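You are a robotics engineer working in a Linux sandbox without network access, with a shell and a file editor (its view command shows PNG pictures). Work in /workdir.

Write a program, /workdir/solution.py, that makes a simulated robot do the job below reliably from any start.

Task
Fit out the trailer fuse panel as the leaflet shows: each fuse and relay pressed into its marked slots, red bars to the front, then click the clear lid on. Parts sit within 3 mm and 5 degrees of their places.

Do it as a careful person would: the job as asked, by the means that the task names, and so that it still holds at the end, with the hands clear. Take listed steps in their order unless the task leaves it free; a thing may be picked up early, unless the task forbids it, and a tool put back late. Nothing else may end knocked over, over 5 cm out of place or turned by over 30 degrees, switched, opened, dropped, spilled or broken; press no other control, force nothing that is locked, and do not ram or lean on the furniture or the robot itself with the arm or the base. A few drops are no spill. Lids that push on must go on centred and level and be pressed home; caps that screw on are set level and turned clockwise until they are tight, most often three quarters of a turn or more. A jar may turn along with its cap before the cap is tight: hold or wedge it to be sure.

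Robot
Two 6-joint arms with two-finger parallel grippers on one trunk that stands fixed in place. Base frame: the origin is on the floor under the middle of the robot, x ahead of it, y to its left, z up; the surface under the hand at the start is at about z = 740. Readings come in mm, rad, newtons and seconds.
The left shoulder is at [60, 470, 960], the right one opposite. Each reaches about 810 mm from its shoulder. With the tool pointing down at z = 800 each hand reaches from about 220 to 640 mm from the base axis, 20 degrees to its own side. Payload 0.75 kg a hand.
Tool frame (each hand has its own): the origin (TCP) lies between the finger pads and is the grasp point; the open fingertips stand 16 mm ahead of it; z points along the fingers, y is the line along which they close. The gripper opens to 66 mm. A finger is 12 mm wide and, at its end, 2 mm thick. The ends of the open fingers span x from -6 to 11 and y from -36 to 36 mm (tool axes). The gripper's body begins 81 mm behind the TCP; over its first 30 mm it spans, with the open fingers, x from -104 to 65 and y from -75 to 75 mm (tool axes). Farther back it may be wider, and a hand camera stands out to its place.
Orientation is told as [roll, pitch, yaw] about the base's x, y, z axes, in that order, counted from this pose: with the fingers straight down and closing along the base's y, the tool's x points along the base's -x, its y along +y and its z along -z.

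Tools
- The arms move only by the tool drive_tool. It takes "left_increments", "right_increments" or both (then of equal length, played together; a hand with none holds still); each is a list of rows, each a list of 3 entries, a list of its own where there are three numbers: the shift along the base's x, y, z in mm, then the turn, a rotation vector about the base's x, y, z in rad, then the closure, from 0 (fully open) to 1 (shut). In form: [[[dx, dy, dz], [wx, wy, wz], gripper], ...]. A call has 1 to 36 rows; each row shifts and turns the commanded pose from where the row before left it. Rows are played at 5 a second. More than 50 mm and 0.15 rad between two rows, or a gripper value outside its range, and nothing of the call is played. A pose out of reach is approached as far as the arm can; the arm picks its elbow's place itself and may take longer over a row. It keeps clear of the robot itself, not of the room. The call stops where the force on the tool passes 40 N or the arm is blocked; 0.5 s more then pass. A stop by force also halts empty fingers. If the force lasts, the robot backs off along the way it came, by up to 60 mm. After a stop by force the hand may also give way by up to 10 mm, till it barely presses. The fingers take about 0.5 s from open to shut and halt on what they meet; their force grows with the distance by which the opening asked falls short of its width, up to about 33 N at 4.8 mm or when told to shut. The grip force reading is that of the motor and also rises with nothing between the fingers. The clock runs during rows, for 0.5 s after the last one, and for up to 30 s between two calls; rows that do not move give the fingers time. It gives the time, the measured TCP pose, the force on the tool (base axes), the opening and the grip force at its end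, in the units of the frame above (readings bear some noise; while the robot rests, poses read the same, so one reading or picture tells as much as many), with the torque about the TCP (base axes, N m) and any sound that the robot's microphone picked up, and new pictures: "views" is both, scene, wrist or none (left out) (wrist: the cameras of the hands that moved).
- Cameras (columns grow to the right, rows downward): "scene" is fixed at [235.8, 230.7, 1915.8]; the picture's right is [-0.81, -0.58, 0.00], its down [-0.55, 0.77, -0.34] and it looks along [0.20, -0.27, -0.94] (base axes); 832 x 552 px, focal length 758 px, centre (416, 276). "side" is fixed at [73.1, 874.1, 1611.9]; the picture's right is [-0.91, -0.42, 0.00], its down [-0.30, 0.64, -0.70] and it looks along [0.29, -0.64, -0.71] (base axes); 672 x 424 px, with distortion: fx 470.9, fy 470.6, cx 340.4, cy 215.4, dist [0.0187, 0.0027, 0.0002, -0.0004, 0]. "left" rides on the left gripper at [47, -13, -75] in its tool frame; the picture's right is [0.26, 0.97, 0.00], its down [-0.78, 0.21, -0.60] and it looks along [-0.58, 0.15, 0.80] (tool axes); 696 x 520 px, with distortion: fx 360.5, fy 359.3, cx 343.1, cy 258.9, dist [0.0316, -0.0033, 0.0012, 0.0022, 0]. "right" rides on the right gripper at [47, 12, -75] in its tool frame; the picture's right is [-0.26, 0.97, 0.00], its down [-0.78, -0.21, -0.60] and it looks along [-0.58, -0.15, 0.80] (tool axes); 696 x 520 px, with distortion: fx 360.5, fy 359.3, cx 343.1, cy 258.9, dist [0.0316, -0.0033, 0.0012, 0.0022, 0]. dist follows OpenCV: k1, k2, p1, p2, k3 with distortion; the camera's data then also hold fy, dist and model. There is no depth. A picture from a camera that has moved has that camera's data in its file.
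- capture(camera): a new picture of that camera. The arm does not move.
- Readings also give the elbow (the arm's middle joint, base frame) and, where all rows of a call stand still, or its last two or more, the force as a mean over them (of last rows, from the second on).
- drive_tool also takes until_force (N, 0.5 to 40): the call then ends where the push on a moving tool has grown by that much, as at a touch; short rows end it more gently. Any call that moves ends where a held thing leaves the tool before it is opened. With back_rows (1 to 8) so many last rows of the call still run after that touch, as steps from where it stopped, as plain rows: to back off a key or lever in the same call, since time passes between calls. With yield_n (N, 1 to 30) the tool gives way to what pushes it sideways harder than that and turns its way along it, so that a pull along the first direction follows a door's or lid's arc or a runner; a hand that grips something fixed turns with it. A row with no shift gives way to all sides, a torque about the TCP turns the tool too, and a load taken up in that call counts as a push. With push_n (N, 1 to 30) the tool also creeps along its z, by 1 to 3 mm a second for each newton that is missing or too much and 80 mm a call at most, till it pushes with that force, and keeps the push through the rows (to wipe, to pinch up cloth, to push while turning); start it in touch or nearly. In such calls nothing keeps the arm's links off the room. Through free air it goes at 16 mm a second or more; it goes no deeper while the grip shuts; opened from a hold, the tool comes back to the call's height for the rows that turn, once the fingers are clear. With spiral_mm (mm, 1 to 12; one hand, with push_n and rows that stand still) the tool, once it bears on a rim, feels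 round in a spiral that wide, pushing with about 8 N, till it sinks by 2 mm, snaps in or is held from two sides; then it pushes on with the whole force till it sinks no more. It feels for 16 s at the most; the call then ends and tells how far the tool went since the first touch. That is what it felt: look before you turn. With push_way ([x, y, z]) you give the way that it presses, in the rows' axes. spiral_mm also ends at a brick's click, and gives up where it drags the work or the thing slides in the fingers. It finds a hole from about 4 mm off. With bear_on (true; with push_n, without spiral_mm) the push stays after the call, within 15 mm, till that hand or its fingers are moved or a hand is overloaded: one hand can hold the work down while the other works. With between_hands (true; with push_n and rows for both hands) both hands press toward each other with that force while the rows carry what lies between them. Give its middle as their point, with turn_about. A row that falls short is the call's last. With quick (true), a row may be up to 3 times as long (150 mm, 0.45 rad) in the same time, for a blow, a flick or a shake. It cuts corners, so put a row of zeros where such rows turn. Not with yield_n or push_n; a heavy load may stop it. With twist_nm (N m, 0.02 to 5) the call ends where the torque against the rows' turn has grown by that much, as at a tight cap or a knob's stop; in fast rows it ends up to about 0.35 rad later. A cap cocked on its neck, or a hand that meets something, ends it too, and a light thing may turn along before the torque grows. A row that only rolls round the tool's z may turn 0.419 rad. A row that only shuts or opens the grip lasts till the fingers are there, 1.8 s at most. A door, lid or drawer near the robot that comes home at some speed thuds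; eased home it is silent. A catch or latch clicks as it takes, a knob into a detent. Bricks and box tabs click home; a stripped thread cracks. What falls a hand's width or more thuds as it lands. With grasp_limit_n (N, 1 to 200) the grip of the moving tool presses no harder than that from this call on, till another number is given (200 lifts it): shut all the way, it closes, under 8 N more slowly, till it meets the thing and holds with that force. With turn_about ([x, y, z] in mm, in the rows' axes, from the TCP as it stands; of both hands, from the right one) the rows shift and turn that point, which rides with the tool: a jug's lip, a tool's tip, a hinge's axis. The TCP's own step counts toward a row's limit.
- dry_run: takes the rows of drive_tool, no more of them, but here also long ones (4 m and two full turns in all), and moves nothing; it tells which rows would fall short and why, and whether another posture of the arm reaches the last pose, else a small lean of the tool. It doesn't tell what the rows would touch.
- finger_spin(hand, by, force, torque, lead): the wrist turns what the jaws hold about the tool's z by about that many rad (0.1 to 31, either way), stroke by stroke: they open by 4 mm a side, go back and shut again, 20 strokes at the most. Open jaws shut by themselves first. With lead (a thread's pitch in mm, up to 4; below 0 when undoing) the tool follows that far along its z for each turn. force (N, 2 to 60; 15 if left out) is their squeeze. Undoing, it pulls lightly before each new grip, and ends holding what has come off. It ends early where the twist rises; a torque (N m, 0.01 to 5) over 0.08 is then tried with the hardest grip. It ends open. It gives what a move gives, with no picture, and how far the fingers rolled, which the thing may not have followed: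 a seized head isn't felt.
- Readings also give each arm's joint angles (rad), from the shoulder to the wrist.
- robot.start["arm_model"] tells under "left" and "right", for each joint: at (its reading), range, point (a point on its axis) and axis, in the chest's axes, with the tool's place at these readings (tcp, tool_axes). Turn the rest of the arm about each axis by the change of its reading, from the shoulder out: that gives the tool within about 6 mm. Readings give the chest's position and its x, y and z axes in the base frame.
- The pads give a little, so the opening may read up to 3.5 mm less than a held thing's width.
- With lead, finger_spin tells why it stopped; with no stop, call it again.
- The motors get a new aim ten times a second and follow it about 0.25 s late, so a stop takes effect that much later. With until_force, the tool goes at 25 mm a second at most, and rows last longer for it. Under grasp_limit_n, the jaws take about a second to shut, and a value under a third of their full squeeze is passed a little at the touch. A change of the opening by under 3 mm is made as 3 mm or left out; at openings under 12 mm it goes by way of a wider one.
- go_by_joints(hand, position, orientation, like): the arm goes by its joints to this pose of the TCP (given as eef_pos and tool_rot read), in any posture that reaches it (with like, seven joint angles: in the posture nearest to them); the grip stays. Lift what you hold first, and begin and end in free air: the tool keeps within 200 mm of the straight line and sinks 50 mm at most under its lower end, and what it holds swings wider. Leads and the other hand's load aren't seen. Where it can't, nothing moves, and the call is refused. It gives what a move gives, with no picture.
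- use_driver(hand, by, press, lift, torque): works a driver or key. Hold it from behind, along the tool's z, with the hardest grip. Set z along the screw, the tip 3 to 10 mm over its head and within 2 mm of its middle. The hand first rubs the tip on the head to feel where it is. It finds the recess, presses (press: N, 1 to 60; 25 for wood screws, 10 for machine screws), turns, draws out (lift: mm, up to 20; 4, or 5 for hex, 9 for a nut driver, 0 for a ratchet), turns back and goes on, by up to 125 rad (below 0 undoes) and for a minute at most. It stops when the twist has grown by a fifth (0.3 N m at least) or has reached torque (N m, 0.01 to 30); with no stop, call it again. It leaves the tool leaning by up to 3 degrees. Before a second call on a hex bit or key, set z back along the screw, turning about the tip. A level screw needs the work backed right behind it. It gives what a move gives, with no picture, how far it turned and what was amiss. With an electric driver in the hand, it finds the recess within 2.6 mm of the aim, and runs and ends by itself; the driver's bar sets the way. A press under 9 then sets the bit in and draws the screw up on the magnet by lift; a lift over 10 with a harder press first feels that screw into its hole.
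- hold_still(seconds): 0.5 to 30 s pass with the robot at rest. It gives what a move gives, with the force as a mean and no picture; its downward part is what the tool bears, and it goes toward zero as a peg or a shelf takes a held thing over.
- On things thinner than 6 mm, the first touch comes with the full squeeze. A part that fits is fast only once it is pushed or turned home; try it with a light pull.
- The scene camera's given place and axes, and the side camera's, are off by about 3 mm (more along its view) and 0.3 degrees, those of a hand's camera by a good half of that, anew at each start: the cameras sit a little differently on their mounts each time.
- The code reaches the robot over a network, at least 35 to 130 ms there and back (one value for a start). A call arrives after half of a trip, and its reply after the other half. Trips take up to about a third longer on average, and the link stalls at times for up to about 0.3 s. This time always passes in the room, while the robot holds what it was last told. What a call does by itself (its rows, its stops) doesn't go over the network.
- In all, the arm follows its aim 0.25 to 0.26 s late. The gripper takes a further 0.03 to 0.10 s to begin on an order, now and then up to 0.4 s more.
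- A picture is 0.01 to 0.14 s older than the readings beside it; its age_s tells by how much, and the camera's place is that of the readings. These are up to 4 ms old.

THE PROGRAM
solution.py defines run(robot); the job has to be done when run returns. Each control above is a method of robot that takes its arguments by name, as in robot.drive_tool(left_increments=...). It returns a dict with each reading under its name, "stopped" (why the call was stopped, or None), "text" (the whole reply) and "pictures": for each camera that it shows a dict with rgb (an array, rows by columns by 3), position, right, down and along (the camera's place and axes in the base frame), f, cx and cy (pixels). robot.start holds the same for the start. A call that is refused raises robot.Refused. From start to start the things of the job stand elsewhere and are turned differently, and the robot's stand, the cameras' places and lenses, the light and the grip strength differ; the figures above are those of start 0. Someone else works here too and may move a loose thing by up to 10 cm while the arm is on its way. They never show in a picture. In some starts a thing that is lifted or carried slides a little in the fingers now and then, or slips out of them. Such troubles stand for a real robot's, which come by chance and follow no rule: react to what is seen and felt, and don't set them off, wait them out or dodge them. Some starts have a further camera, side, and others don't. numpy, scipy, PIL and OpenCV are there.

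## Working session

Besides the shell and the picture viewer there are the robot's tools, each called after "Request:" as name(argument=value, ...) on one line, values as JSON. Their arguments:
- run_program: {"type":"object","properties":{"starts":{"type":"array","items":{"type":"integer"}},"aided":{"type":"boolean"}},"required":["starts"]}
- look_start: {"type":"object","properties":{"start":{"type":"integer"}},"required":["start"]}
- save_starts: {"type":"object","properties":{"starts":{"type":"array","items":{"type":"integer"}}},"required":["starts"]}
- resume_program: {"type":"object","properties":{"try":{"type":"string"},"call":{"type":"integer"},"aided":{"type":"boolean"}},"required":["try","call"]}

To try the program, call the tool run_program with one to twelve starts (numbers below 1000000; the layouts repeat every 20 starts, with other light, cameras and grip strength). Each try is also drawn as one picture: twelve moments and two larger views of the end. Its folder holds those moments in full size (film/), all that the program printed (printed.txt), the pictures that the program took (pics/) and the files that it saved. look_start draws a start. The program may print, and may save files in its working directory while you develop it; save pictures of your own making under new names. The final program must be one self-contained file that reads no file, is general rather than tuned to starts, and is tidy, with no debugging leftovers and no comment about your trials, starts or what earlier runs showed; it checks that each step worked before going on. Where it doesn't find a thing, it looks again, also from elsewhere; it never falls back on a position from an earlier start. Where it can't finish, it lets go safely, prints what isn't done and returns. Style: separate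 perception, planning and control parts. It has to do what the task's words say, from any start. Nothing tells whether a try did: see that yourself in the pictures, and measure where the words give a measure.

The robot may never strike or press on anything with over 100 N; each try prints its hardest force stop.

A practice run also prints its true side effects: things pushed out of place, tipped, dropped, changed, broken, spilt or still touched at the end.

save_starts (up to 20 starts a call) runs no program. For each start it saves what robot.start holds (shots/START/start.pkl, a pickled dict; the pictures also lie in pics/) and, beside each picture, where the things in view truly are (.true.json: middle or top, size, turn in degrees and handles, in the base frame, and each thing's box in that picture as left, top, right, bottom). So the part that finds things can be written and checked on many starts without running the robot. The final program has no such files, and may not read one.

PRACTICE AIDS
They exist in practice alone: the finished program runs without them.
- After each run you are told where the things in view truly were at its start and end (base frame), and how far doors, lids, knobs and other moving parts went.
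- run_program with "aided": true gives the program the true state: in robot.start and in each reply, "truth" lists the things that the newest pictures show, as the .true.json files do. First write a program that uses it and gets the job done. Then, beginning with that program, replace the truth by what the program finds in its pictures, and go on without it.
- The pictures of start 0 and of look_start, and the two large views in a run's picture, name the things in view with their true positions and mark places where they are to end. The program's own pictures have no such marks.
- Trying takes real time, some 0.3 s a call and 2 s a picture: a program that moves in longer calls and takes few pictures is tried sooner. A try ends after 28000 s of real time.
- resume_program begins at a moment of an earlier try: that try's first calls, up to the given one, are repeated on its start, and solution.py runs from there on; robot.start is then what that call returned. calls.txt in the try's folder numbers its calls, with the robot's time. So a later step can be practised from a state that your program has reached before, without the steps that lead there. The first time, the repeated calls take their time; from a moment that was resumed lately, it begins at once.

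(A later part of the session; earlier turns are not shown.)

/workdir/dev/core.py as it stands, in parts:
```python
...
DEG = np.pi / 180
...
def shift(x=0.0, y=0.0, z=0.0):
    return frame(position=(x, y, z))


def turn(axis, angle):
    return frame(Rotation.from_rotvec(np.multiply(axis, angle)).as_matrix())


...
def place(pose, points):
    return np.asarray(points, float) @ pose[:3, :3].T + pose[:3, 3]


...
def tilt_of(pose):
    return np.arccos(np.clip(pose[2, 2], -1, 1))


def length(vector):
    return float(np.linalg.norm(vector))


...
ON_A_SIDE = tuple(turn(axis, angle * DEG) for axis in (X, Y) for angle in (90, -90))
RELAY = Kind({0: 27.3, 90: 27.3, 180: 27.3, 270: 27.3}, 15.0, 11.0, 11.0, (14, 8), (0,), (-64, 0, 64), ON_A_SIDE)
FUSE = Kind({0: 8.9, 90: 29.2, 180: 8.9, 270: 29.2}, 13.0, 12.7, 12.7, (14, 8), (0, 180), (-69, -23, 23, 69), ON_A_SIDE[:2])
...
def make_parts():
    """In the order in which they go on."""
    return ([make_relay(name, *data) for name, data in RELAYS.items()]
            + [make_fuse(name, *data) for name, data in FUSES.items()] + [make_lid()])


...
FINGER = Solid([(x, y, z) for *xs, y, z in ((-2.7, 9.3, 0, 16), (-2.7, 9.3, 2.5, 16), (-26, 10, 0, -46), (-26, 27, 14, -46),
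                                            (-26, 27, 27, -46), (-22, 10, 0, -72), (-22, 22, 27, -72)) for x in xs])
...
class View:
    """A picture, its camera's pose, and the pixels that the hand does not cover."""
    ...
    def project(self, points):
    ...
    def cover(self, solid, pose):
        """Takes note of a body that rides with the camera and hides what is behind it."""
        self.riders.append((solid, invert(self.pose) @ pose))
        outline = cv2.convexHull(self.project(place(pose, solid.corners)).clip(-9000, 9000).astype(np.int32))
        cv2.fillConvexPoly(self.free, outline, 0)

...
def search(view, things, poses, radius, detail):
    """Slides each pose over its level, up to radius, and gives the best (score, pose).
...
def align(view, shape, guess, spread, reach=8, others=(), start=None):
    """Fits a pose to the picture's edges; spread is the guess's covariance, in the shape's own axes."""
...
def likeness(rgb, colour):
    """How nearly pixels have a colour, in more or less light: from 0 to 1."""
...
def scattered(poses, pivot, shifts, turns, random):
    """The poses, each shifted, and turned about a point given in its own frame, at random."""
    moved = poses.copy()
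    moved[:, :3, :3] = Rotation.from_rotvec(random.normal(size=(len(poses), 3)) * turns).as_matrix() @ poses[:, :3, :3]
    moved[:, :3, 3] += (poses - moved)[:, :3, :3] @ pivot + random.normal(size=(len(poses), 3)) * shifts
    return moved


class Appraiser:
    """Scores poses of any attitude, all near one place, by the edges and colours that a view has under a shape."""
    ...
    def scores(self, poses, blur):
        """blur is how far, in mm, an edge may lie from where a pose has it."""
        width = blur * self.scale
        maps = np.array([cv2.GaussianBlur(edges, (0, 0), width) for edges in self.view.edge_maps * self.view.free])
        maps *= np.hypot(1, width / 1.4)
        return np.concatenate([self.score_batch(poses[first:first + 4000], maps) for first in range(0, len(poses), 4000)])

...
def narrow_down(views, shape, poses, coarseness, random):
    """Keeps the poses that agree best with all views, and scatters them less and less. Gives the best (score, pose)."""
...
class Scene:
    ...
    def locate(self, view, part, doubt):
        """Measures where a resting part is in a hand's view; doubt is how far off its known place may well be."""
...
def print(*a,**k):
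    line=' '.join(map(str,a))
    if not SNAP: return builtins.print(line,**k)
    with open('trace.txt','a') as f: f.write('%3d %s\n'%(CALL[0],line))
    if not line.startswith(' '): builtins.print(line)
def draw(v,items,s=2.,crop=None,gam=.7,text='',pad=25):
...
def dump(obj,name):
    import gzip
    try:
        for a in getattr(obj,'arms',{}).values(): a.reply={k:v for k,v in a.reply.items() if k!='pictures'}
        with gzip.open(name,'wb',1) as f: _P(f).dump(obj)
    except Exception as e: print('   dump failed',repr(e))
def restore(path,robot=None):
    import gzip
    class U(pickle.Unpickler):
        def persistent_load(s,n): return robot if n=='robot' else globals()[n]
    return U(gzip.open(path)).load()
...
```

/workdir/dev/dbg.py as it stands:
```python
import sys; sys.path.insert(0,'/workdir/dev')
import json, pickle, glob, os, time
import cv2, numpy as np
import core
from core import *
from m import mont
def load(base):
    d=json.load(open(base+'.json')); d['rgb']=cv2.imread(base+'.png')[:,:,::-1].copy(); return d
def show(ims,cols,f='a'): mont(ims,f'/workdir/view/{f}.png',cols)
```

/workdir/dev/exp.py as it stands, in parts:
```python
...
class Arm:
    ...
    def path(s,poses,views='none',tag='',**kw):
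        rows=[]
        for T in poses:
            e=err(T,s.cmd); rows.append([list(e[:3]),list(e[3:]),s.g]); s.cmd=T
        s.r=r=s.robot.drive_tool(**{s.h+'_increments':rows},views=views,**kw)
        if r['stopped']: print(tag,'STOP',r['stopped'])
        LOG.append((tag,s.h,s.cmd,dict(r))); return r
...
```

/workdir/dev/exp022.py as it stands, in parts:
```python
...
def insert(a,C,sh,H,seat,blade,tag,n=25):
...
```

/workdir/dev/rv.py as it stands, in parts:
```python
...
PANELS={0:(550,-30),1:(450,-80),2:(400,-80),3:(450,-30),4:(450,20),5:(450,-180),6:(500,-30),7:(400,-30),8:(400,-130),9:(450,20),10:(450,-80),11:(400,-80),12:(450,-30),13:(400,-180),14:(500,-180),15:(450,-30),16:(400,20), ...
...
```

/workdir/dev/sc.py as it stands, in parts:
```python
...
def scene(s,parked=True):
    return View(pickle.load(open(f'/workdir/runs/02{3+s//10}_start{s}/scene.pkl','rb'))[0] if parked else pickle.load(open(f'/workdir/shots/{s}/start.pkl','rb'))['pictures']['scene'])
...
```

Request:
run_program(starts=[1,2,3,4,5,6,7,8], aided=true)

```text
start 1: the program ran to its end; ended at 1237 s after 397 calls; force stops 0; side effects: none; picture: runs/035_start1/film.png
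truly, at the start (base frame, mm): plug-in relay middle [423.0, -262.0, 767.0], turned -1.0 degrees; plug-in relay middle [487.0, -263.0, 767.0], turned -91.0 degrees; plug-in relay middle [359.0, -261.0, 767.0], turned 179.0 degrees; maxi fuse middle [373.0, 85.0, 765.0], turned -79.0 degrees; maxi fuse middle [283.0, 68.0, 765.0], turned -79.0 degrees; maxi fuse middle [418.0, 94.0, 765.0], turned -79.0 degrees; maxi fuse middle [328.0, 76.0, 765.0], turned -79.0 degrees; clear panel lid middle [321.0, -119.0, 770.0], turned -106.0 degrees; wooden fuse block middle [351.0, 81.0, 750.0], turned -79.0 degrees; wooden relay block middle [423.0, -262.0, 750.0], turned -91.0 degrees; banded short socket middle [360.0, 335.0, 759.0], turned -61.0 degrees; banded short socket middle [435.0, 330.0, 759.0], turned -77.0 degrees; banded deep socket middle [520.0, 330.0, 778.0], turned -109.0 degrees; banded short socket middle [370.0, 400.0, 759.0], turned -135.0 degrees; banded short socket middle [445.0, 395.0, 759.0], turned -93.0 degrees; banded deep socket middle [530.0, 400.0, 778.0], turned -125.0 degrees
truly, at the end (base frame, mm): plug-in relay middle [474.0, -28.0, 778.0], turned -90.0 degrees; plug-in relay middle [474.0, -80.0, 778.0], turned -90.0 degrees; plug-in relay middle [474.0, -132.0, 778.0], turned -90.0 degrees; maxi fuse middle [433.0, -33.0, 774.0], turned -85.0 degrees; maxi fuse middle [429.0, -61.0, 775.0], turned -90.0 degrees; maxi fuse middle [429.0, -98.0, 775.0], turned -90.0 degrees; maxi fuse middle [429.0, -137.0, 775.0], turned -90.0 degrees; clear panel lid middle [321.0, -119.0, 770.0], turned -106.0 degrees; banded short socket middle [370.0, 400.0, 759.0], turned -135.0 degrees; banded short socket middle [360.0, 335.0, 759.0],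 turned -61.0 degrees; banded short socket middle [445.0, 395.0, 759.0], turned -93.0 degrees; socket holder middle [460.0, 620.0, 753.0], turned -90.0 degrees; banded short socket middle [435.0, 330.0, 759.0], turned -77.0 degrees; banded deep socket middle [530.0, 400.0, 778.0], turned -125.0 degrees; wooden relay block middle [414.0, -265.0, 750.0], turned -91.0 degrees; banded deep socket middle [520.0, 330.0, 778.0], turned -109.0 degrees
Trying again, since it was let go on purpose at [ 475. -138.  835.].
Trying again, since it was let go on purpose at [469. -70. 855.].
Trying again, since it was let go on purpose at [431. -33. 842.].
Trying again, since no hand can bring the 20 A fuse to its place.
Trying again, since no hand can bring the 20 A fuse to its place.
Trying again, since no hand can bring the 20 A fuse to its place.
Trying again, since no hand can bring the 20 A fuse to its place.
Trying again, since no hand can bring the 20 A fuse to its place.
Trying again, since no hand can bring the 20 A fuse to its place.
Trying again, since no hand can bring the 20 A fuse to its place.
Trying again, since no hand can bring the 20 A fuse to its place.
Trying again, since no hand can bring the 20 A fuse to its place.
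Trying again, since no hand can bring the 20 A fuse to its place.
Stopped, since no hand can bring the 20 A fuse to its place.
Not fitted: the 20 A fuse, the lid.

start 2: the program ran to its end; ended at 1292 s after 367 calls; force stops 0; side effects: none; picture: runs/035_start2/film.png
truly, at the start (base frame, mm): plug-in relay middle [326.0, -279.0, 767.0], turned -18.0 degrees; plug-in relay middle [387.0, -299.0, 767.0], turned -108.0 degrees; plug-in relay middle [265.0, -260.0, 767.0], turned 162.0 degrees; maxi fuse middle [409.0, 164.0, 765.0], turned -83.0 degrees; maxi fuse middle [318.0, 153.0, 765.0], turned -83.0 degrees; maxi fuse middle [455.0, 170.0, 765.0], turned -83.0 degrees; maxi fuse middle [363.0, 159.0, 765.0], turned -83.0 degrees; clear panel lid middle [271.0, -74.0, 770.0], turned -93.0 degrees; wooden relay block middle [326.0, -279.0, 750.0], turned -108.0 degrees; wooden fuse block middle [386.0, 162.0, 750.0], turned -83.0 degrees; fuse panel leaflet middle [606.0, 24.0, 873.0], turned -91.0 degrees; banded short socket middle [310.0, 335.0, 759.0], turned -61.0 degrees; banded short socket middle [385.0, 330.0, 759.0], turned -77.0 degrees; banded deep socket middle [470.0, 330.0, 778.0], turned -109.0 degrees
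truly, at the end (base frame, mm): plug-in relay middle [424.0, -28.0, 778.0], turned -90.0 degrees; plug-in relay middle [424.0, -80.0, 777.0], turned -90.0 degrees; plug-in relay middle [424.0, -132.0, 778.0], turned -90.0 degrees; maxi fuse middle [410.0, 108.0, 744.0], turned 90.0 degrees; maxi fuse middle [329.0, 19.0, 755.0], turned 0.0 degrees; maxi fuse middle [335.0, -98.0, 754.0], turned 108.0 degrees; maxi fuse middle [379.0, -136.0, 775.0], turned -90.0 degrees; clear panel lid middle [271.0, -74.0, 770.0], turned -93.0 degrees; banded short socket middle [320.0, 400.0, 759.0], turned -135.0 degrees; banded short socket middle [310.0, 335.0, 759.0], turned -61.0 degrees; banded short socket middle [395.0, 395.0, 759.0], turned -93.0 degrees; socket holder middle [410.0, 620.0, 753.0], turned -90.0 degrees; banded short socket middle [385.0, 330.0, 759.0], turned -77.0 degrees; banded deep socket middle [480.0, 400.0, 778.0], turned -125.0 degrees; wooden relay block middle [322.0, -283.0, 750.0], turned -108.0 degrees; banded deep socket middle [470.0, 330.0, 778.0], turned -109.0 degrees
Trying again, since it was let go on purpose at [372. -91. 856.].
Trying again, since the 40 A fuse is not where it was.
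Trying again, since the 40 A fuse is not where it was.
Trying again, since the 40 A fuse is not where it was.
Trying again, since it was let go on purpose at [369. -54. 854.].
Trying again, since the 40 A fuse is not where it was.
Trying again, since the 40 A fuse is not where it was.
Trying again, since it was let go on purpose at [395. 146. 857.].
Trying again, since the 40 A fuse is not where it was.
Trying again, since the 40 A fuse is not where it was.
Trying again, since the 40 A fuse is not where it was.
Stopped, since the 40 A fuse is not where it was.
Not fitted: the 40 A fuse, the 30 A fuse, the 20 A fuse, the lid.

start 3: the program ran to its end; ended at 1566 s after 559 calls; force stops 0; side effects: none; picture: runs/035_start3/film.png
truly, at the start (base frame, mm): plug-in relay middle [440.0, -211.0, 767.0], turned -13.0 degrees; plug-in relay middle [503.0, -225.0, 767.0], turned -103.0 degrees; plug-in relay middle [378.0, -197.0, 767.0], turned 167.0 degrees; maxi fuse middle [466.0, 222.0, 765.0], turned -61.0 degrees; maxi fuse middle [385.0, 178.0, 765.0], turned -61.0 degrees; maxi fuse middle [507.0, 244.0, 765.0], turned -61.0 degrees; maxi fuse middle [426.0, 200.0, 765.0], turned -61.0 degrees; clear panel lid middle [297.0, 2.0, 770.0], turned -99.0 degrees; wooden fuse block middle [446.0, 211.0, 750.0], turned -61.0 degrees; banded short socket middle [360.0, 385.0, 759.0], turned -61.0 degrees; wooden relay block middle [440.0, -211.0, 750.0], turned -103.0 degrees; banded short socket middle [435.0, 380.0, 759.0], turned -77.0 degrees; banded deep socket middle [520.0, 380.0, 778.0], turned -109.0 degrees; banded short socket middle [370.0, 450.0, 759.0], turned -135.0 degrees; banded short socket middle [445.0, 445.0,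 759.0], turned -93.0 degrees; fuse panel leaflet middle [682.0, -89.0, 873.0], turned -83.0 degrees
truly, at the end (base frame, mm): plug-in relay middle [474.0, 22.0, 778.0], turned -90.0 degrees; plug-in relay middle [474.0, -30.0, 778.0], turned -90.0 degrees; plug-in relay middle [474.0, -82.0, 778.0], turned -90.0 degrees; maxi fuse middle [429.0, 28.0, 775.0], turned -90.0 degrees; maxi fuse middle [429.0, -11.0, 775.0], turned -90.0 degrees; maxi fuse middle [429.0, -50.0, 775.0], turned -90.0 degrees; maxi fuse middle [429.0, -86.0, 775.0], turned -90.0 degrees; clear panel lid middle [450.0, -30.0, 792.0], turned -90.0 degrees; banded short socket middle [360.0, 385.0, 759.0], turned -61.0 degrees; banded short socket middle [445.0, 445.0, 759.0], turned -93.0 degrees; banded short socket middle [435.0, 380.0, 759.0], turned -77.0 degrees; socket holder middle [460.0, 670.0, 753.0], turned -90.0 degrees; banded deep socket middle [530.0, 450.0, 778.0], turned -125.0 degrees; banded deep socket middle [520.0, 380.0, 778.0], turned -109.0 degrees; wooden fuse block middle [431.0, 219.0, 750.0], turned -62.0 degrees; wooden relay block middle [434.0, -215.0, 750.0], turned -102.0 degrees
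Trying again, since it was let go on purpose at [ 495. -231.  843.].
Trying again, since the fingers don't get round the STOP relay.
Trying again, since the STOP relay is not where it was.
Trying again, since the fingers don't get round the TURN relay.
Trying again, since it was let go on purpose at [461. -47. 858.].
Trying again, since it was let go on purpose at [424. -51. 848.].
Trying again, since the 40 A fuse is not where it was.
All relays, fuses and the lid are fitted.

start 4: the program ran to its end; ended at 1232 s after 411 calls; force stops 0; side effects: fp lid is still touched; picture: runs/035_start4/film.png
truly, at the start (base frame, mm): plug-in relay middle [370.0, -179.0, 767.0], turned -19.0 degrees; plug-in relay middle [431.0, -199.0, 767.0], turned -109.0 degrees; plug-in relay middle [310.0, -158.0, 767.0], turned 161.0 degrees; maxi fuse middle [435.0, 228.0, 765.0], turned -51.0 degrees; maxi fuse middle [364.0, 171.0, 765.0], turned -51.0 degrees; maxi fuse middle [471.0, 257.0, 765.0], turned -51.0 degrees; maxi fuse middle [400.0, 199.0, 765.0], turned -51.0 degrees; clear panel lid middle [292.0, 3.0, 770.0], turned -90.0 degrees; wooden relay block middle [370.0, -179.0, 750.0], turned -109.0 degrees; wooden fuse block middle [417.0, 214.0, 750.0], turned -51.0 degrees; fuse panel leaflet middle [673.0, -107.0, 873.0], turned -81.0 degrees
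truly, at the end (base frame, mm): plug-in relay middle [474.0, 72.0, 778.0], turned -90.0 degrees; plug-in relay middle [474.0, 20.0, 778.0], turned -90.0 degrees; plug-in relay middle [474.0, -32.0, 778.0], turned -90.0 degrees; maxi fuse middle [429.0, 77.0, 775.0], turned -90.0 degrees; maxi fuse middle [429.0, 39.0, 775.0], turned -90.0 degrees; maxi fuse middle [429.0, 1.0, 775.0], turned -90.0 degrees; maxi fuse middle [429.0, -37.0, 775.0], turned -90.0 degrees; clear panel lid middle [206.0, 7.0, 745.0], turned -90.0 degrees; banded short socket middle [370.0, 500.0, 759.0], turned -135.0 degrees; banded short socket middle [360.0, 435.0, 759.0], turned -61.0 degrees; banded short socket middle [445.0, 495.0, 759.0], turned -93.0 degrees; banded short socket middle [435.0, 430.0, 759.0], turned -77.0 degrees; banded deep socket middle [530.0, 500.0, 778.0], turned -125.0 degrees; banded deep socket middle [520.0, 430.0, 778.0], turned -109.0 degrees; socket holder middle [460.0, 720.0, 753.0], turned -90.0 degrees; wooden fuse block middle [403.0, 222.0, 750.0], turned -52.0 degrees
Trying again, since it was let go on purpose at [428.  46. 821.].
Trying again, since the fingers don't get round the 30 A fuse.
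Trying again, since it was let go on purpose at [405.  23. 903.].
Trying again, since no hand can bring the lid to its place.
Trying again, since the lid is not to be seen.
Trying again, since the lid is not to be seen.
Trying again, since the lid is not to be seen.
Trying again, since the lid is not to be seen.
Trying again, since the lid is not to be seen.
Trying again, since the lid is not to be seen.
Trying again, since the lid is not to be seen.
Trying again, since the lid is not where it was.
Trying again, since no hand can bring the lid to its place.
Stopped, since no hand can bring the lid to its place.
Not fitted: the lid.

start 5: the program ran to its end; ended at 1358 s after 323 calls; force stops 0; side effects: none; picture: runs/035_start5/film.png
truly, at the start (base frame, mm): plug-in relay middle [355.0, -372.0, 767.0], turned -16.0 degrees; plug-in relay middle [416.0, -390.0, 767.0], turned -106.0 degrees; plug-in relay middle [293.0, -355.0, 767.0], turned 164.0 degrees; maxi fuse middle [405.0, 14.0, 765.0], turned -102.0 degrees; maxi fuse middle [315.0, 33.0, 765.0], turned -102.0 degrees; maxi fuse middle [450.0, 5.0, 765.0], turned -102.0 degrees; maxi fuse middle [360.0, 24.0, 765.0], turned -102.0 degrees; clear panel lid middle [309.0, -186.0, 770.0], turned 99.0 degrees; wooden fuse block middle [383.0, 19.0, 750.0], turned -102.0 degrees; wooden relay block middle [355.0, -372.0, 750.0], turned -106.0 degrees; banded short socket middle [360.0, 235.0, 759.0], turned -61.0 degrees; banded short socket middle [435.0, 230.0, 759.0], turned -77.0 degrees; banded deep socket middle [520.0, 230.0, 778.0], turned -109.0 degrees; banded short socket middle [370.0, 300.0, 759.0], turned -135.0 degrees; banded short socket middle [445.0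, 295.0, 759.0], turned -93.0 degrees; banded deep socket middle [530.0, 300.0, 778.0], turned -125.0 degrees
truly, at the end (base frame, mm): plug-in relay middle [340.0, -295.0, 754.0], turned 90.0 degrees; plug-in relay middle [383.0, -207.0, 757.0], turned -3.0 degrees; plug-in relay middle [474.0, -232.0, 778.0], turned -90.0 degrees; maxi fuse middle [406.0, 15.0, 765.0], turned -102.0 degrees; maxi fuse middle [316.0, 34.0, 765.0], turned -102.0 degrees; maxi fuse middle [451.0, 5.0, 765.0], turned -102.0 degrees; maxi fuse middle [361.0, 24.0, 765.0], turned -102.0 degrees; clear panel lid middle [301.0, -190.0, 770.0], turned 97.0 degrees; wooden relay block middle [348.0, -377.0, 750.0], turned -106.0 degrees; banded short socket middle [370.0, 300.0, 759.0], turned -135.0 degrees; banded short socket middle [445.0, 295.0, 759.0], turned -93.0 degrees; banded short socket middle [360.0, 235.0, 759.0], turned -61.0 degrees; banded short socket middle [435.0, 230.0, 759.0], turned -77.0 degrees; banded deep socket middle [530.0, 300.0, 778.0], turned -125.0 degrees
Trying again, since it was let go on purpose at [ 475. -231.  818.].
Trying again, since it was let go on purpose at [ 470. -185.  838.].
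Trying again, since it was let go on purpose at [ 397. -290.  859.].
Trying again, since no hand can bring the TAIL relay to its place.
Trying again, since the TAIL relay is not where it was.
Trying again, since the fingers don't get round the TAIL relay.
Trying again, since no hand can bring the STOP relay to its place.
Trying again, since the fingers don't get round the STOP relay.
Trying again, since no hand can bring the STOP relay to its place.
Trying again, since no hand can bring the STOP relay to its place.
Trying again, since no hand can bring the STOP relay to its place.
Trying again, since no hand can bring the STOP relay to its place.
Trying again, since no hand can bring the STOP relay to its place.
Trying again, since no hand can bring the STOP relay to its place.
Trying again, since no hand can bring the STOP relay to its place.
Trying again, since no hand can bring the STOP relay to its place.
Trying again, since no hand can bring the STOP relay to its place.
Stopped, since no hand can bring the STOP relay to its place.
Not fitted: the STOP relay, the TURN relay, the 50 A fuse, the 40 A fuse, the 30 A fuse, the 20 A fuse, the lid.

start 6: the program ran to its end; ended at 817 s after 352 calls; force stops 0; side effects: none; picture: runs/035_start6/film.png
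truly, at the start (base frame, mm): plug-in relay middle [450.0, -248.0, 767.0], turned 15.0 degrees; plug-in relay middle [512.0, -231.0, 767.0], turned -75.0 degrees; plug-in relay middle [388.0, -265.0, 767.0], turned -165.0 degrees; maxi fuse middle [478.0, 153.0, 765.0], turned -92.0 degrees; maxi fuse middle [386.0, 156.0, 765.0], turned -92.0 degrees; maxi fuse middle [524.0, 152.0, 765.0], turned -92.0 degrees; maxi fuse middle [432.0, 154.0, 765.0], turned -92.0 degrees; clear panel lid middle [354.0, 16.0, 770.0], turned -85.0 degrees; wooden fuse block middle [455.0, 154.0, 750.0], turned -92.0 degrees; wooden relay block middle [450.0, -248.0, 750.0], turned -75.0 degrees; banded short socket middle [410.0, 385.0, 759.0], turned -61.0 degrees; banded short socket middle [485.0, 380.0, 759.0], turned -77.0 degrees; banded short socket middle [420.0, 450.0, 759.0], turned -135.0 degrees; banded deep socket middle [570.0, 380.0, 778.0], turned -109.0 degrees; banded short socket middle [495.0, 445.0, 759.0], turned -93.0 degrees
truly, at the end (base frame, mm): plug-in relay middle [524.0, 22.0, 778.0], turned -90.0 degrees; plug-in relay middle [524.0, -30.0, 778.0], turned -90.0 degrees; plug-in relay middle [524.0, -82.0, 778.0], turned -90.0 degrees; maxi fuse middle [479.0, 26.0, 775.0], turned -90.0 degrees; maxi fuse middle [479.0, -10.0, 775.0], turned -90.0 degrees; maxi fuse middle [479.0, -49.0, 775.0], turned -90.0 degrees; maxi fuse middle [479.0, -87.0, 775.0], turned -90.0 degrees; clear panel lid middle [500.0, -30.0, 792.0], turned -90.0 degrees; banded short socket middle [420.0, 450.0, 759.0], turned -135.0 degrees; banded short socket middle [410.0, 385.0, 759.0], turned -61.0 degrees; banded short socket middle [495.0, 445.0, 759.0], turned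 -93.0 degrees; banded short socket middle [485.0, 380.0, 759.0], turned -77.0 degrees; socket holder middle [510.0, 670.0, 753.0], turned -90.0 degrees; banded deep socket middle [580.0, 450.0, 778.0], turned -125.0 degrees; banded deep socket middle [570.0, 380.0, 778.0], turned -109.0 degrees; wooden relay block middle [441.0, -253.0, 750.0], turned -75.0 degrees
Trying again, since it was let go on purpose at [ 461. -140.  856.].
Trying again, since it was let go on purpose at [481. -77. 813.].
Trying again, since it was let go on purpose at [521. 163. 812.].
All relays, fuses and the lid are fitted.

start 7: the program ran to its end; ended at 1931 s after 744 calls; force stops 0; side effects: none; picture: runs/035_start7/film.png
truly, at the start (base frame, mm): plug-in relay middle [313.0, -245.0, 767.0], turned 23.0 degrees; plug-in relay middle [372.0, -220.0, 767.0], turned -67.0 degrees; plug-in relay middle [254.0, -270.0, 767.0], turned -157.0 degrees; maxi fuse middle [442.0, 161.0, 765.0], turned -71.0 degrees; maxi fuse middle [355.0, 131.0, 765.0], turned -71.0 degrees; maxi fuse middle [486.0, 176.0, 765.0], turned -71.0 degrees; maxi fuse middle [399.0, 146.0, 765.0], turned -71.0 degrees; clear panel lid middle [266.0, -20.0, 770.0], turned -89.0 degrees; wooden relay block middle [313.0, -245.0, 750.0], turned -67.0 degrees; wooden fuse block middle [421.0, 154.0, 750.0], turned -71.0 degrees; banded short socket middle [310.0, 385.0, 759.0], turned -61.0 degrees; fuse panel leaflet middle [648.0, 81.0, 873.0], turned -91.0 degrees; banded short socket middle [385.0, 380.0, 759.0], turned -77.0 degrees
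truly, at the end (base frame, mm): plug-in relay middle [424.0, 22.0, 778.0], turned -90.0 degrees; plug-in relay middle [424.0, -30.0, 778.0], turned -90.0 degrees; plug-in relay middle [424.0, -82.0, 778.0], turned -90.0 degrees; maxi fuse middle [379.0, 27.0, 775.0], turned -90.0 degrees; maxi fuse middle [379.0, -11.0, 775.0], turned -90.0 degrees; maxi fuse middle [379.0, -49.0, 775.0], turned -90.0 degrees; maxi fuse middle [379.0, -86.0, 775.0], turned -90.0 degrees; clear panel lid middle [400.0, -30.0, 792.0], turned -90.0 degrees; banded short socket middle [320.0, 450.0, 759.0], turned -135.0 degrees; banded short socket middle [310.0, 385.0, 759.0], turned -61.0 degrees; banded short socket middle [395.0, 445.0, 759.0], turned -93.0 degrees; banded short socket middle [385.0, 380.0, 759.0], turned -77.0 degrees; banded deep socket middle [480.0, 450.0, 778.0], turned -125.0 degrees; socket holder middle [410.0, 670.0, 753.0], turned -90.0 degrees; banded deep socket middle [470.0, 380.0, 778.0], turned -109.0 degrees; wooden relay block middle [308.0, -248.0, 750.0], turned -67.0 degrees
Trying again, since it was let go on purpose at [417. -57. 857.].
Trying again, since the STOP relay doesn't go in.
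Trying again, since the STOP relay doesn't go in.
Trying again, since the STOP relay doesn't go in.
Trying again, since the STOP relay doesn't go in.
Trying again, since it was let go on purpose at [392. -62. 858.].
Trying again, since it was let go on purpose at [345. 139. 814.].
Trying again, since the fingers don't get round the 30 A fuse.
Trying again, since the 30 A fuse is not where it was.
Trying again, since it was let go on purpose at [400. -30. 890.].
Trying again, since the lid is not where it was.
Trying again, since the fingers don't get round the lid.
All relays, fuses and the lid are fitted.

start 8: the program ran to its end; ended at 1391 s after 446 calls; force stops 0; side effects: none; picture: runs/035_start8/film.png
truly, at the start (base frame, mm): plug-in relay middle [371.0, -329.0, 767.0], turned -34.0 degrees; plug-in relay middle [424.0, -365.0, 767.0], turned -124.0 degrees; plug-in relay middle [319.0, -293.0, 767.0], turned 146.0 degrees; maxi fuse middle [393.0, 98.0, 765.0], turned -118.0 degrees; maxi fuse middle [312.0, 141.0, 765.0], turned -118.0 degrees; maxi fuse middle [433.0, 76.0, 765.0], turned -118.0 degrees; maxi fuse middle [352.0, 119.0, 765.0], turned -118.0 degrees; clear panel lid middle [249.0, -67.0, 770.0], turned -93.0 degrees; wooden fuse block middle [373.0, 109.0, 750.0], turned -118.0 degrees; banded short socket middle [385.0, 280.0, 759.0], turned -77.0 degrees; wooden relay block middle [371.0, -329.0, 750.0], turned -124.0 degrees; banded short socket middle [310.0, 285.0, 759.0], turned -61.0 degrees; banded deep socket middle [470.0, 280.0, 778.0], turned -109.0 degrees; fuse panel leaflet middle [657.0, -80.0, 873.0], turned -96.0 degrees; banded short socket middle [395.0, 345.0, 759.0], turned -93.0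 degrees; banded short socket middle [320.0, 350.0, 759.0], turned -135.0 degrees
truly, at the end (base frame, mm): plug-in relay middle [424.0, -78.0, 778.0], turned -90.0 degrees; plug-in relay middle [424.0, -130.0, 778.0], turned -91.0 degrees; plug-in relay middle [424.0, -182.0, 778.0], turned -90.0 degrees; maxi fuse middle [379.0, -73.0, 775.0], turned -90.0 degrees; maxi fuse middle [358.0, -83.0, 774.0], turned -159.0 degrees; maxi fuse middle [379.0, -150.0, 775.0], turned -90.0 degrees; maxi fuse middle [379.0, -187.0, 775.0], turned -90.0 degrees; clear panel lid middle [249.0, -67.0, 770.0], turned -93.0 degrees; socket holder middle [410.0, 570.0, 753.0], turned -90.0 degrees; banded short socket middle [320.0, 350.0, 759.0], turned -135.0 degrees; wooden relay block middle [366.0, -330.0, 750.0], turned -125.0 degrees; banded short socket middle [395.0, 345.0, 759.0], turned -93.0 degrees; banded short socket middle [310.0, 285.0, 759.0], turned -61.0 degrees; banded deep socket middle [480.0, 350.0, 778.0], turned -125.0 degrees; banded short socket middle [385.0, 280.0, 759.0], turned -77.0 degrees; banded deep socket middle [470.0, 280.0, 778.0], turned -109.0 degrees
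Trying again, since it was let go on purpose at [ 347. -262.  859.].
Trying again, since it was let go on purpose at [ 422. -127.  820.].
Trying again, since it was let go on purpose at [ 380. -185.  814.].
Trying again, since it was let go on purpose at [ 381. -101.  856.].
Trying again, since the 20 A fuse doesn't go in.
Trying again, since no hand can bring the 30 A fuse to its place.
Trying again, since no hand can bring the 30 A fuse to its place.
Trying again, since no hand can bring the 30 A fuse to its place.
Trying again, since no hand can bring the 30 A fuse to its place.
Trying again, since no hand can bring the 30 A fuse to its place.
Trying again, since no hand can bring the 30 A fuse to its place.
Trying again, since no hand can bring the 30 A fuse to its place.
Trying again, since no hand can bring the 30 A fuse to its place.
Trying again, since no hand can bring the 30 A fuse to its place.
Trying again, since no hand can bring the 30 A fuse to its place.
Trying again, since no hand can bring the 30 A fuse to its place.
Stopped, since no hand can bring the 30 A fuse to its place.
Not fitted: the 30 A fuse, the lid.
```

```bash
cd /workdir; python3 - <<'E'
import sys; sys.path.insert(0,'/workdir/dev')
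from rv import *
ims=[]
for s in (1,2,4,5,8):
    run=f'runs/035_start{s}'
    p=sorted(glob.glob(run+'/pics/*scene.png'))[-1][:-4]; v=View(load(p))
    c=v.project(np.array([PANELS[s][0]-70,PANELS[s][1]+(30 if s==2 else 0),760.]))
    k=2.2; ims.append(cv2.warpAffine(cv2.imread(p+'.png'),np.array([[k,0,270-c[0]*k],[0,k,270-c[1]*k]]),(540,540),flags=cv2.INTER_CUBIC))
fs=sorted(glob.glob('runs/035_start2/v*locate.jpg')); ims.append(cv2.imread(fs[-1]))
show(ims,3)
E
grep -v "follow\|panel\|hover\|peck\|push\| hold" runs/035_start2/trace.txt | sed -n '/40 A/,$p' | cut -c1-110 | head -48
```

```text
140   == the 40 A fuse left [ -1.4   0.   21.4   0.  -30.    0. ]
145    locate 0.61 97 0.71 [ 2.6 -2.1 -0.2  0.1 -0.1  0.5]
146    reach [ 3.2 -0.3  1.6  0.1 -0.2  0.2] [-1.9  1.1  2. ]
148    locate 0.74 122 0.82 [ 0.2  0.2 -0.   0.1 -0.3 -1.7]
148    reach [-0.3  0.3 -0.9 -0.1 -0.1 -1.7] [ 0.2 -0.   1.6]
149    shut 7.5 [0.1 0.6 1.8]
151    place True [ 19. -21.   0.   0.   0.   0.]
155 Trying again, since it was let go on purpose at [372. -91. 856.].
167    recognise 0.54 [334.1 -86.9 749.5] 23
167   == the 40 A fuse right [ -0.    0.   30.3  15.7  -0.  179.3]
172    locate 0.46 75 0.32 [10.3 -0.5 -0.3  0.6  1.6  3.1]
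172 Trying again, since the 40 A fuse is not where it was.
182    recognise 0.59 [336.2 -93.9 749.7] 24
182   == the 40 A fuse right [ -0.   -8.6  28.   31.3 -31.3  86. ]
187    locate 0.34 74 0.2 [-4.  -6.4 -3.  -0.4 -2.1  3. ]
187 Trying again, since the 40 A fuse is not where it was.
197    recognise 0.59 [336.5 -93.6 750.2] 26
197   == the 40 A fuse right [ -0.   -9.9  27.1  35.2 -35.2  84.9]
202    locate 0.39 84 0.35 [-4.1  1.   0.8  0.2 -0.9  2.6]
202 Trying again, since the 40 A fuse is not where it was.
212    recognise 0.54 [336.4 -94.6 749.6] 24
212   == the 30 A fuse left [ -0.   -1.4  21.4  23.5 -23.5  87.8]
217    locate 0.91 154 0.94 [ 0.9  0.2 -0.  -0.6 -0.1 -0.3]
218    reach [ 0.3 -1.7  1.2 -0.2 -0.4  0.3] [-1.7 -0.4  0.9]
220    locate 0.79 134 0.89 [ 0.2  0.2  0.2  0.2 -0.  -0.4]
220    reach [ 0.8  0.8 -0.2  0.1 -0.3 -0.2] [ 0.1 -0.   1.5]
221    shut 26.9 [-0.3  0.9  2.3]
223    place True [-19. -21.   0.   0.   0.   0.]
227 Trying again, since it was let go on purpose at [369. -54. 854.].
239    recognise 0.42 [322.9  22.  755.8] 84
239   == the 40 A fuse right [ -0.   -8.6  28.   31.3 -31.3  86. ]
244    locate 0.36 78 0.27 [ 0.9  1.9  0.8 -0.2 -1.5  1.9]
244 Trying again, since the 40 A fuse is not where it was.
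254    recognise 0.6 [336.1 -93.7 749.6] 25
254   == the 40 A fuse right [ -0.   -8.6  28.   31.3 -31.3  86. ]
259    locate 0.34 74 0.26 [-0.3  1.6  0.8  0.2 -0.7  1.3]
259 Trying again, since the 40 A fuse is not where it was.
269    recognise 0.54 [335.8 -93.7 750.1] 23
269   == the 20 A fuse left [ 0.   1.6 21.4  7.9 -7.9 89.8]
274    locate 0.93 181 0.8 [ 1.4 -0.6 -0.1 -0.   0.1  0.5]
276    locate 0.89 152 0.82 [ 0.2  0.2 -0.   0.   0.2  0.2]
276    reach [ 0.5 -0.   0.6  0.4 -0.1  0.2] [ 0.9 -0.4  1.4]
277    shut 26.5 [-0.   1.2  3. ]
279    place True [-57. -21.   0.   0.   0.   0.]
282 Trying again, since it was let go on purpose at [395. 146. 857.].
294    recognise 0.76 [400.8 106.9 745.8] 91
294   == the 40 A fuse right [ -0.   -8.6  28.   31.3 -31.3  86. ]
299    locate 0.38 83 0.28 [-0.8  0.9  0.7 -0.4 -1.   1.4]
```

View /workdir/view/a.png

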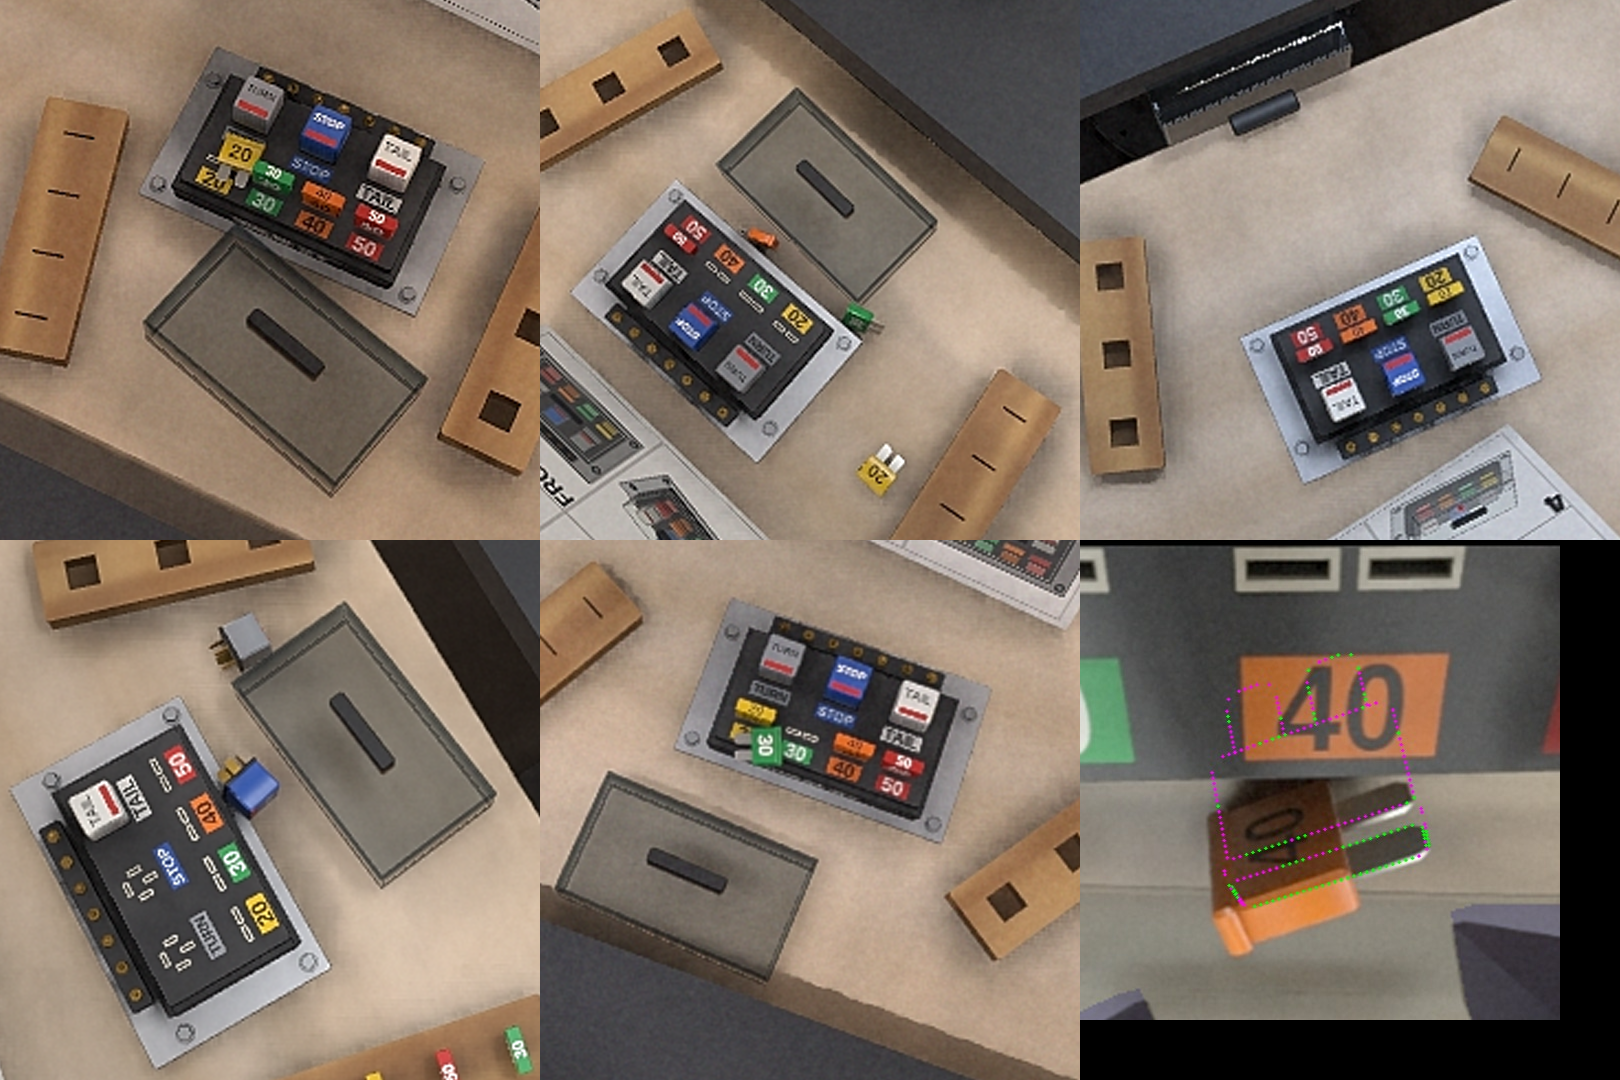

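```bash
cd /workdir; cat > dev/t76.py <<'E'
from rv import *
import re
def seeks(run):
    """yields call, [Views], found pose, overview picture base"""
    L=pickle.load(open(f'{run}/log.pkl','rb'))
    pics=sorted(f[:-4] for f in glob.glob(f'{run}/pics/*.png') if re.search('_(left|right).png',f) and '/000_' not in f)
    calls=[e[1] for e in L if e[0]=='drive_tool' and e[2].get('views')=='wrist']; pic=dict(zip(calls,pics))
    G={}
    for e in L:
        if e[0]=='view' and e[2].startswith('seek'): G.setdefault(e[1],[]).append(e)
    for c,es in G.items():
        cs=[k for k in calls if k<=c][-len(es):]; V=[]
        for k,e in zip(cs,es):
            v=View(load(pic[k]),e[3])
            for o in e[4]: v.cover(FINGER,e[3]@o)
            V.append(v)
        yield c,V,es[0][5][0]
if __name__=='__main__':
    run='runs/035_start2'; job=restore(run+'/state187.pkl'); sc=job.scene; part=[p for p in sc.parts if '40' in p.name][0]
    ims=[]
    for c,V,pose in seeks(run):
        if c in(182,197):
            rng=np.random.default_rng(1)
            P=np.array([shift(335,-98,754)@turn(Z,y*DEG)@a@shift(z=-4.45) for y in range(0,360,3) for a in ON_A_SIDE[2:]]*20)
            s,p=narrow_down(V+[sc.overview],part.shape,scattered(P,part.shape.middle,2,.1,rng),1,rng)
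            A=[Appraiser(v,part.shape,p[:3,3]) for v in V+[sc.overview]]
            print(c,s,p[:3,3],tilt_of(p)/DEG,np.round([a.scores(np.array([p,pose]),.5) for a in A],2).tolist())
            ims+=[draw(v,[(part.shape,p)],400,'auto',pad=60) for v in V]+[draw(sc.overview,[(part.shape,p)],400,'auto',pad=20)]
    show(ims,4)
E
python3 dev/t76.py
```

```text
182 0.4506500028858759 [ 331.1 -103.5  755. ] 90.0079013534041 [[0.49, 0.69], [0.48, 0.8], [0.56, 0.49], [0.28, 0.36]]
197 0.4889390716338968 [ 329.9 -105.4  757.2] 96.1411903301501 [[0.46, 0.66], [0.4, 0.81], [0.7, 0.52], [0.4, 0.35]]
```

View /workdir/view/a.png

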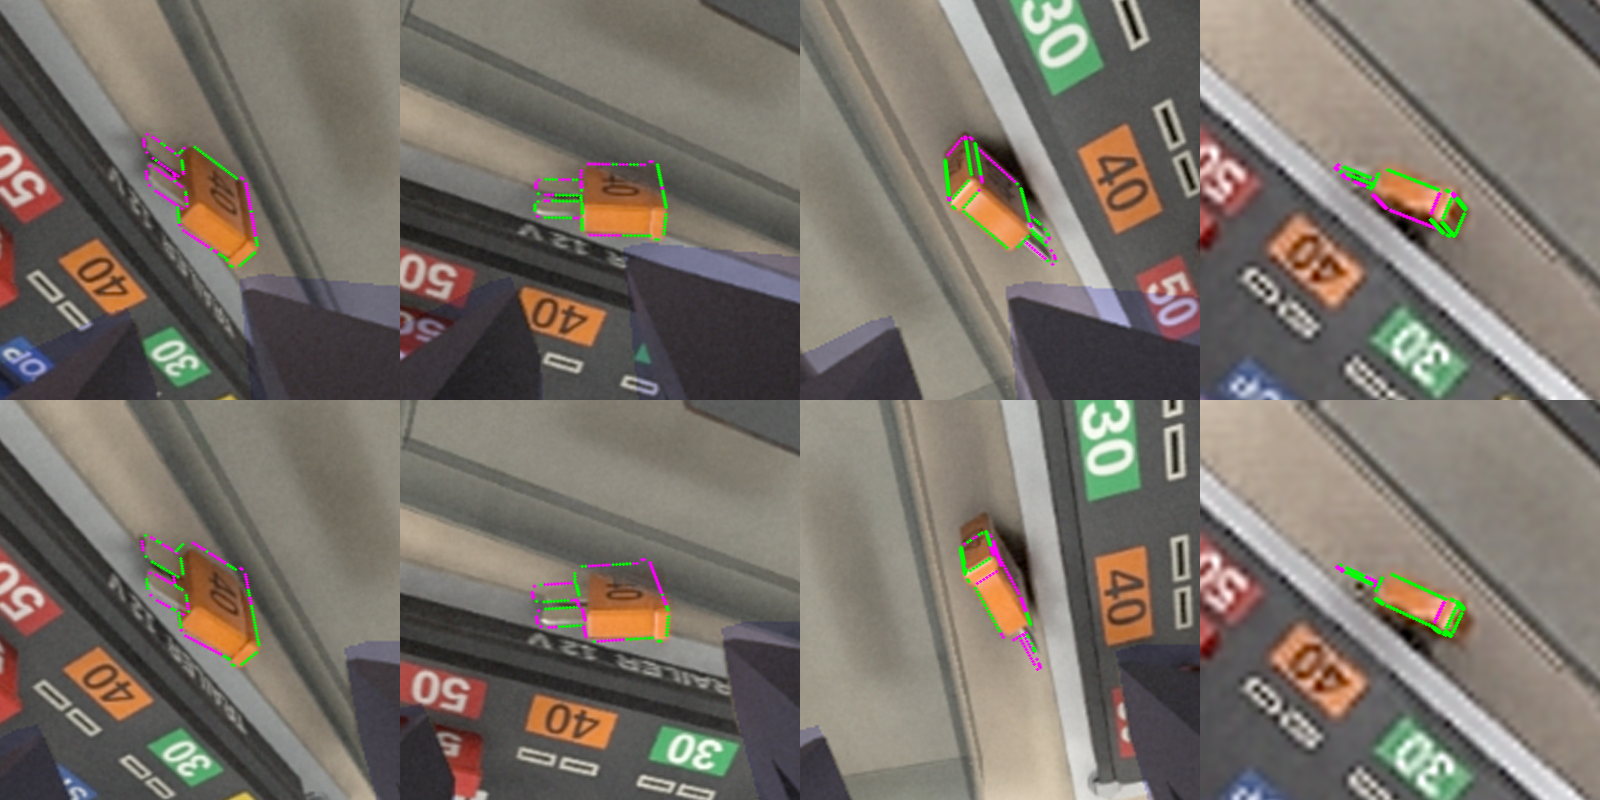

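```bash
cd /workdir; python3 - <<'E'
import sys; sys.path.insert(0,'/workdir/dev')
from t76 import *
run='runs/035_start2'; job=restore(run+'/state187.pkl'); sc=job.scene; part=[p for p in sc.parts if '40' in p.name][0]
for c,V,p in seeks(run):
    if c==182: show([draw(v,[(part.shape,p)],400,'auto',pad=40) for v in V],3)
E
```

```text
(no output)
```

View /workdir/view/a.png

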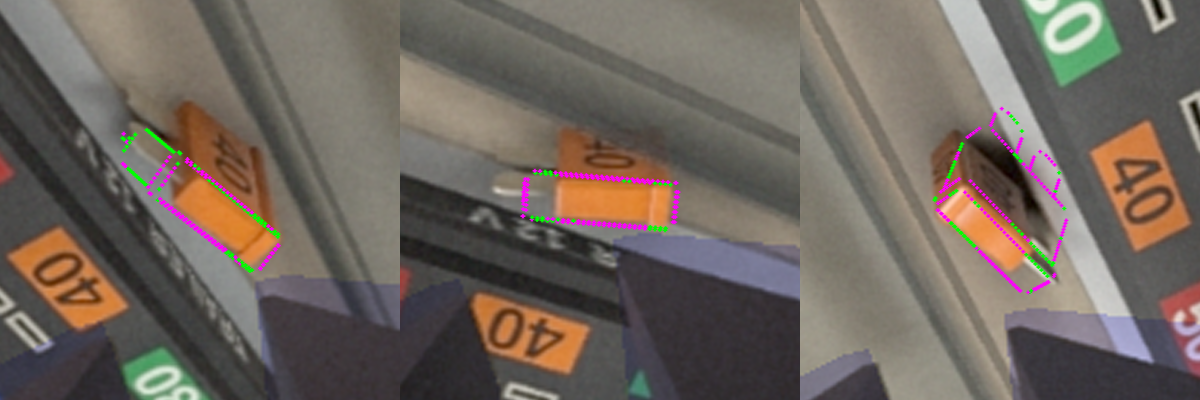

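```bash
cd /workdir; cat > dev/t77.py <<'E'
from t76 import *
from multiprocessing import Pool
def one(run):
    out=[]; L=pickle.load(open(f'{run}/log.pkl','rb'))
    states=sorted(int(f[-7:-4]) for f in glob.glob(run+'/state*.pkl'))
    last=None;rep=0
    for c,V,pose in seeks(run):
        st=[s for s in states if s>=c]
        job=restore(run+'/state%03d.pkl'%(st[0] if st else states[-1])); sc=job.scene
        # which part: colour under the pose
        T=[t for e in L if e[0]=='drive_tool' and c-9<=e[1]<=c for t in e[3].get('truth') or [] if t['name'] in('maxi fuse','plug-in relay')]
        if not T: continue
        t=min(T,key=lambda t:length(t['centre']-place(pose,(0,0,6))))
        if length(t['centre']-place(pose,(0,0,6)))>25: continue
        key=tuple(np.round(np.array(t['centre'])/4)); rep=rep+1 if key==last else 0; last=key
        if rep>(3 if run.endswith('t2') else 0): continue
        kind=FUSE if 'fuse' in t['name'] else RELAY
        px=[v.project(np.array(t['centre'])+(0,0,3)) for v in V]
        part=max([p for p in make_parts() if p.kind is kind],key=lambda p:sum(likeness(v.rgb[max(int(q[1])-14,0):int(q[1])+15,max(int(q[0])-14,0):int(q[0])+15],p.colour).mean() for v,q in zip(V,px)))
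        rng=np.random.default_rng(c); sv=sorted(glob.glob(run+'/pics/*scene.png')); res=[]
        ov=sc.overview if st and not any(states[0]<=s<=st[0] and s>c+40 for s in [st[0]]) else None
        t0=time.time()
        for att in (np.eye(4),turn(X,np.pi),*ON_A_SIDE):
            P=rng.choice([turn(Z,y*DEG)@att@shift(z=-12) for y in range(0,360,5)],4000)
            P[:,:3,3]+=np.linspace(*[np.r_[place(pose,(0,0,12))[:2],h] for h in(742,795)],4000)
            s,p=narrow_down(V,part.shape,scattered(P,part.shape.middle,5,rng.choice([.03,.03,.3],(4000,1)),rng),1,rng)
            M=[align(v,part.shape,p,[1.2]*3+[.04]*3,5) for v in V]
            res.append((s,np.mean([m.share for m in M]),length(place(p,(0,0,MID[kind]))-t['centre']),tilt_of(p)/DEG))
        out.append((run[5:],c,part.name[4:],t.get('tilt'),np.array(res),time.time()-t0))
    return out
if __name__=='__main__':
    with Pool(2) as p: R=sum(p.map(one,sorted(glob.glob('runs/035_*')),1),[])
    pickle.dump(R,open('dev/t77.pkl','wb'))
    for run,c,n,tilt,A,dt in R:
        f=lambda a:'%.2f %.2f e%.0f t%.0f'%tuple(a)
        bad=A[A[:,2]>4]
        print(run[4:],c,n,tilt,'| score:',f(A[A[:,0].argmax()]),'| both:',f(A[(A[:,0]+2*A[:,1]).argmax()]),'| bad:',f(bad[(bad[:,0]+2*bad[:,1]).argmax()]) if len(bad) else '')
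    print(np.mean([r[-1] for r in R]))
E
OMP_NUM_THREADS=1 timeout 570 python3 dev/t77.py 2>&1 | tail -50
```

```text
(no output)
```

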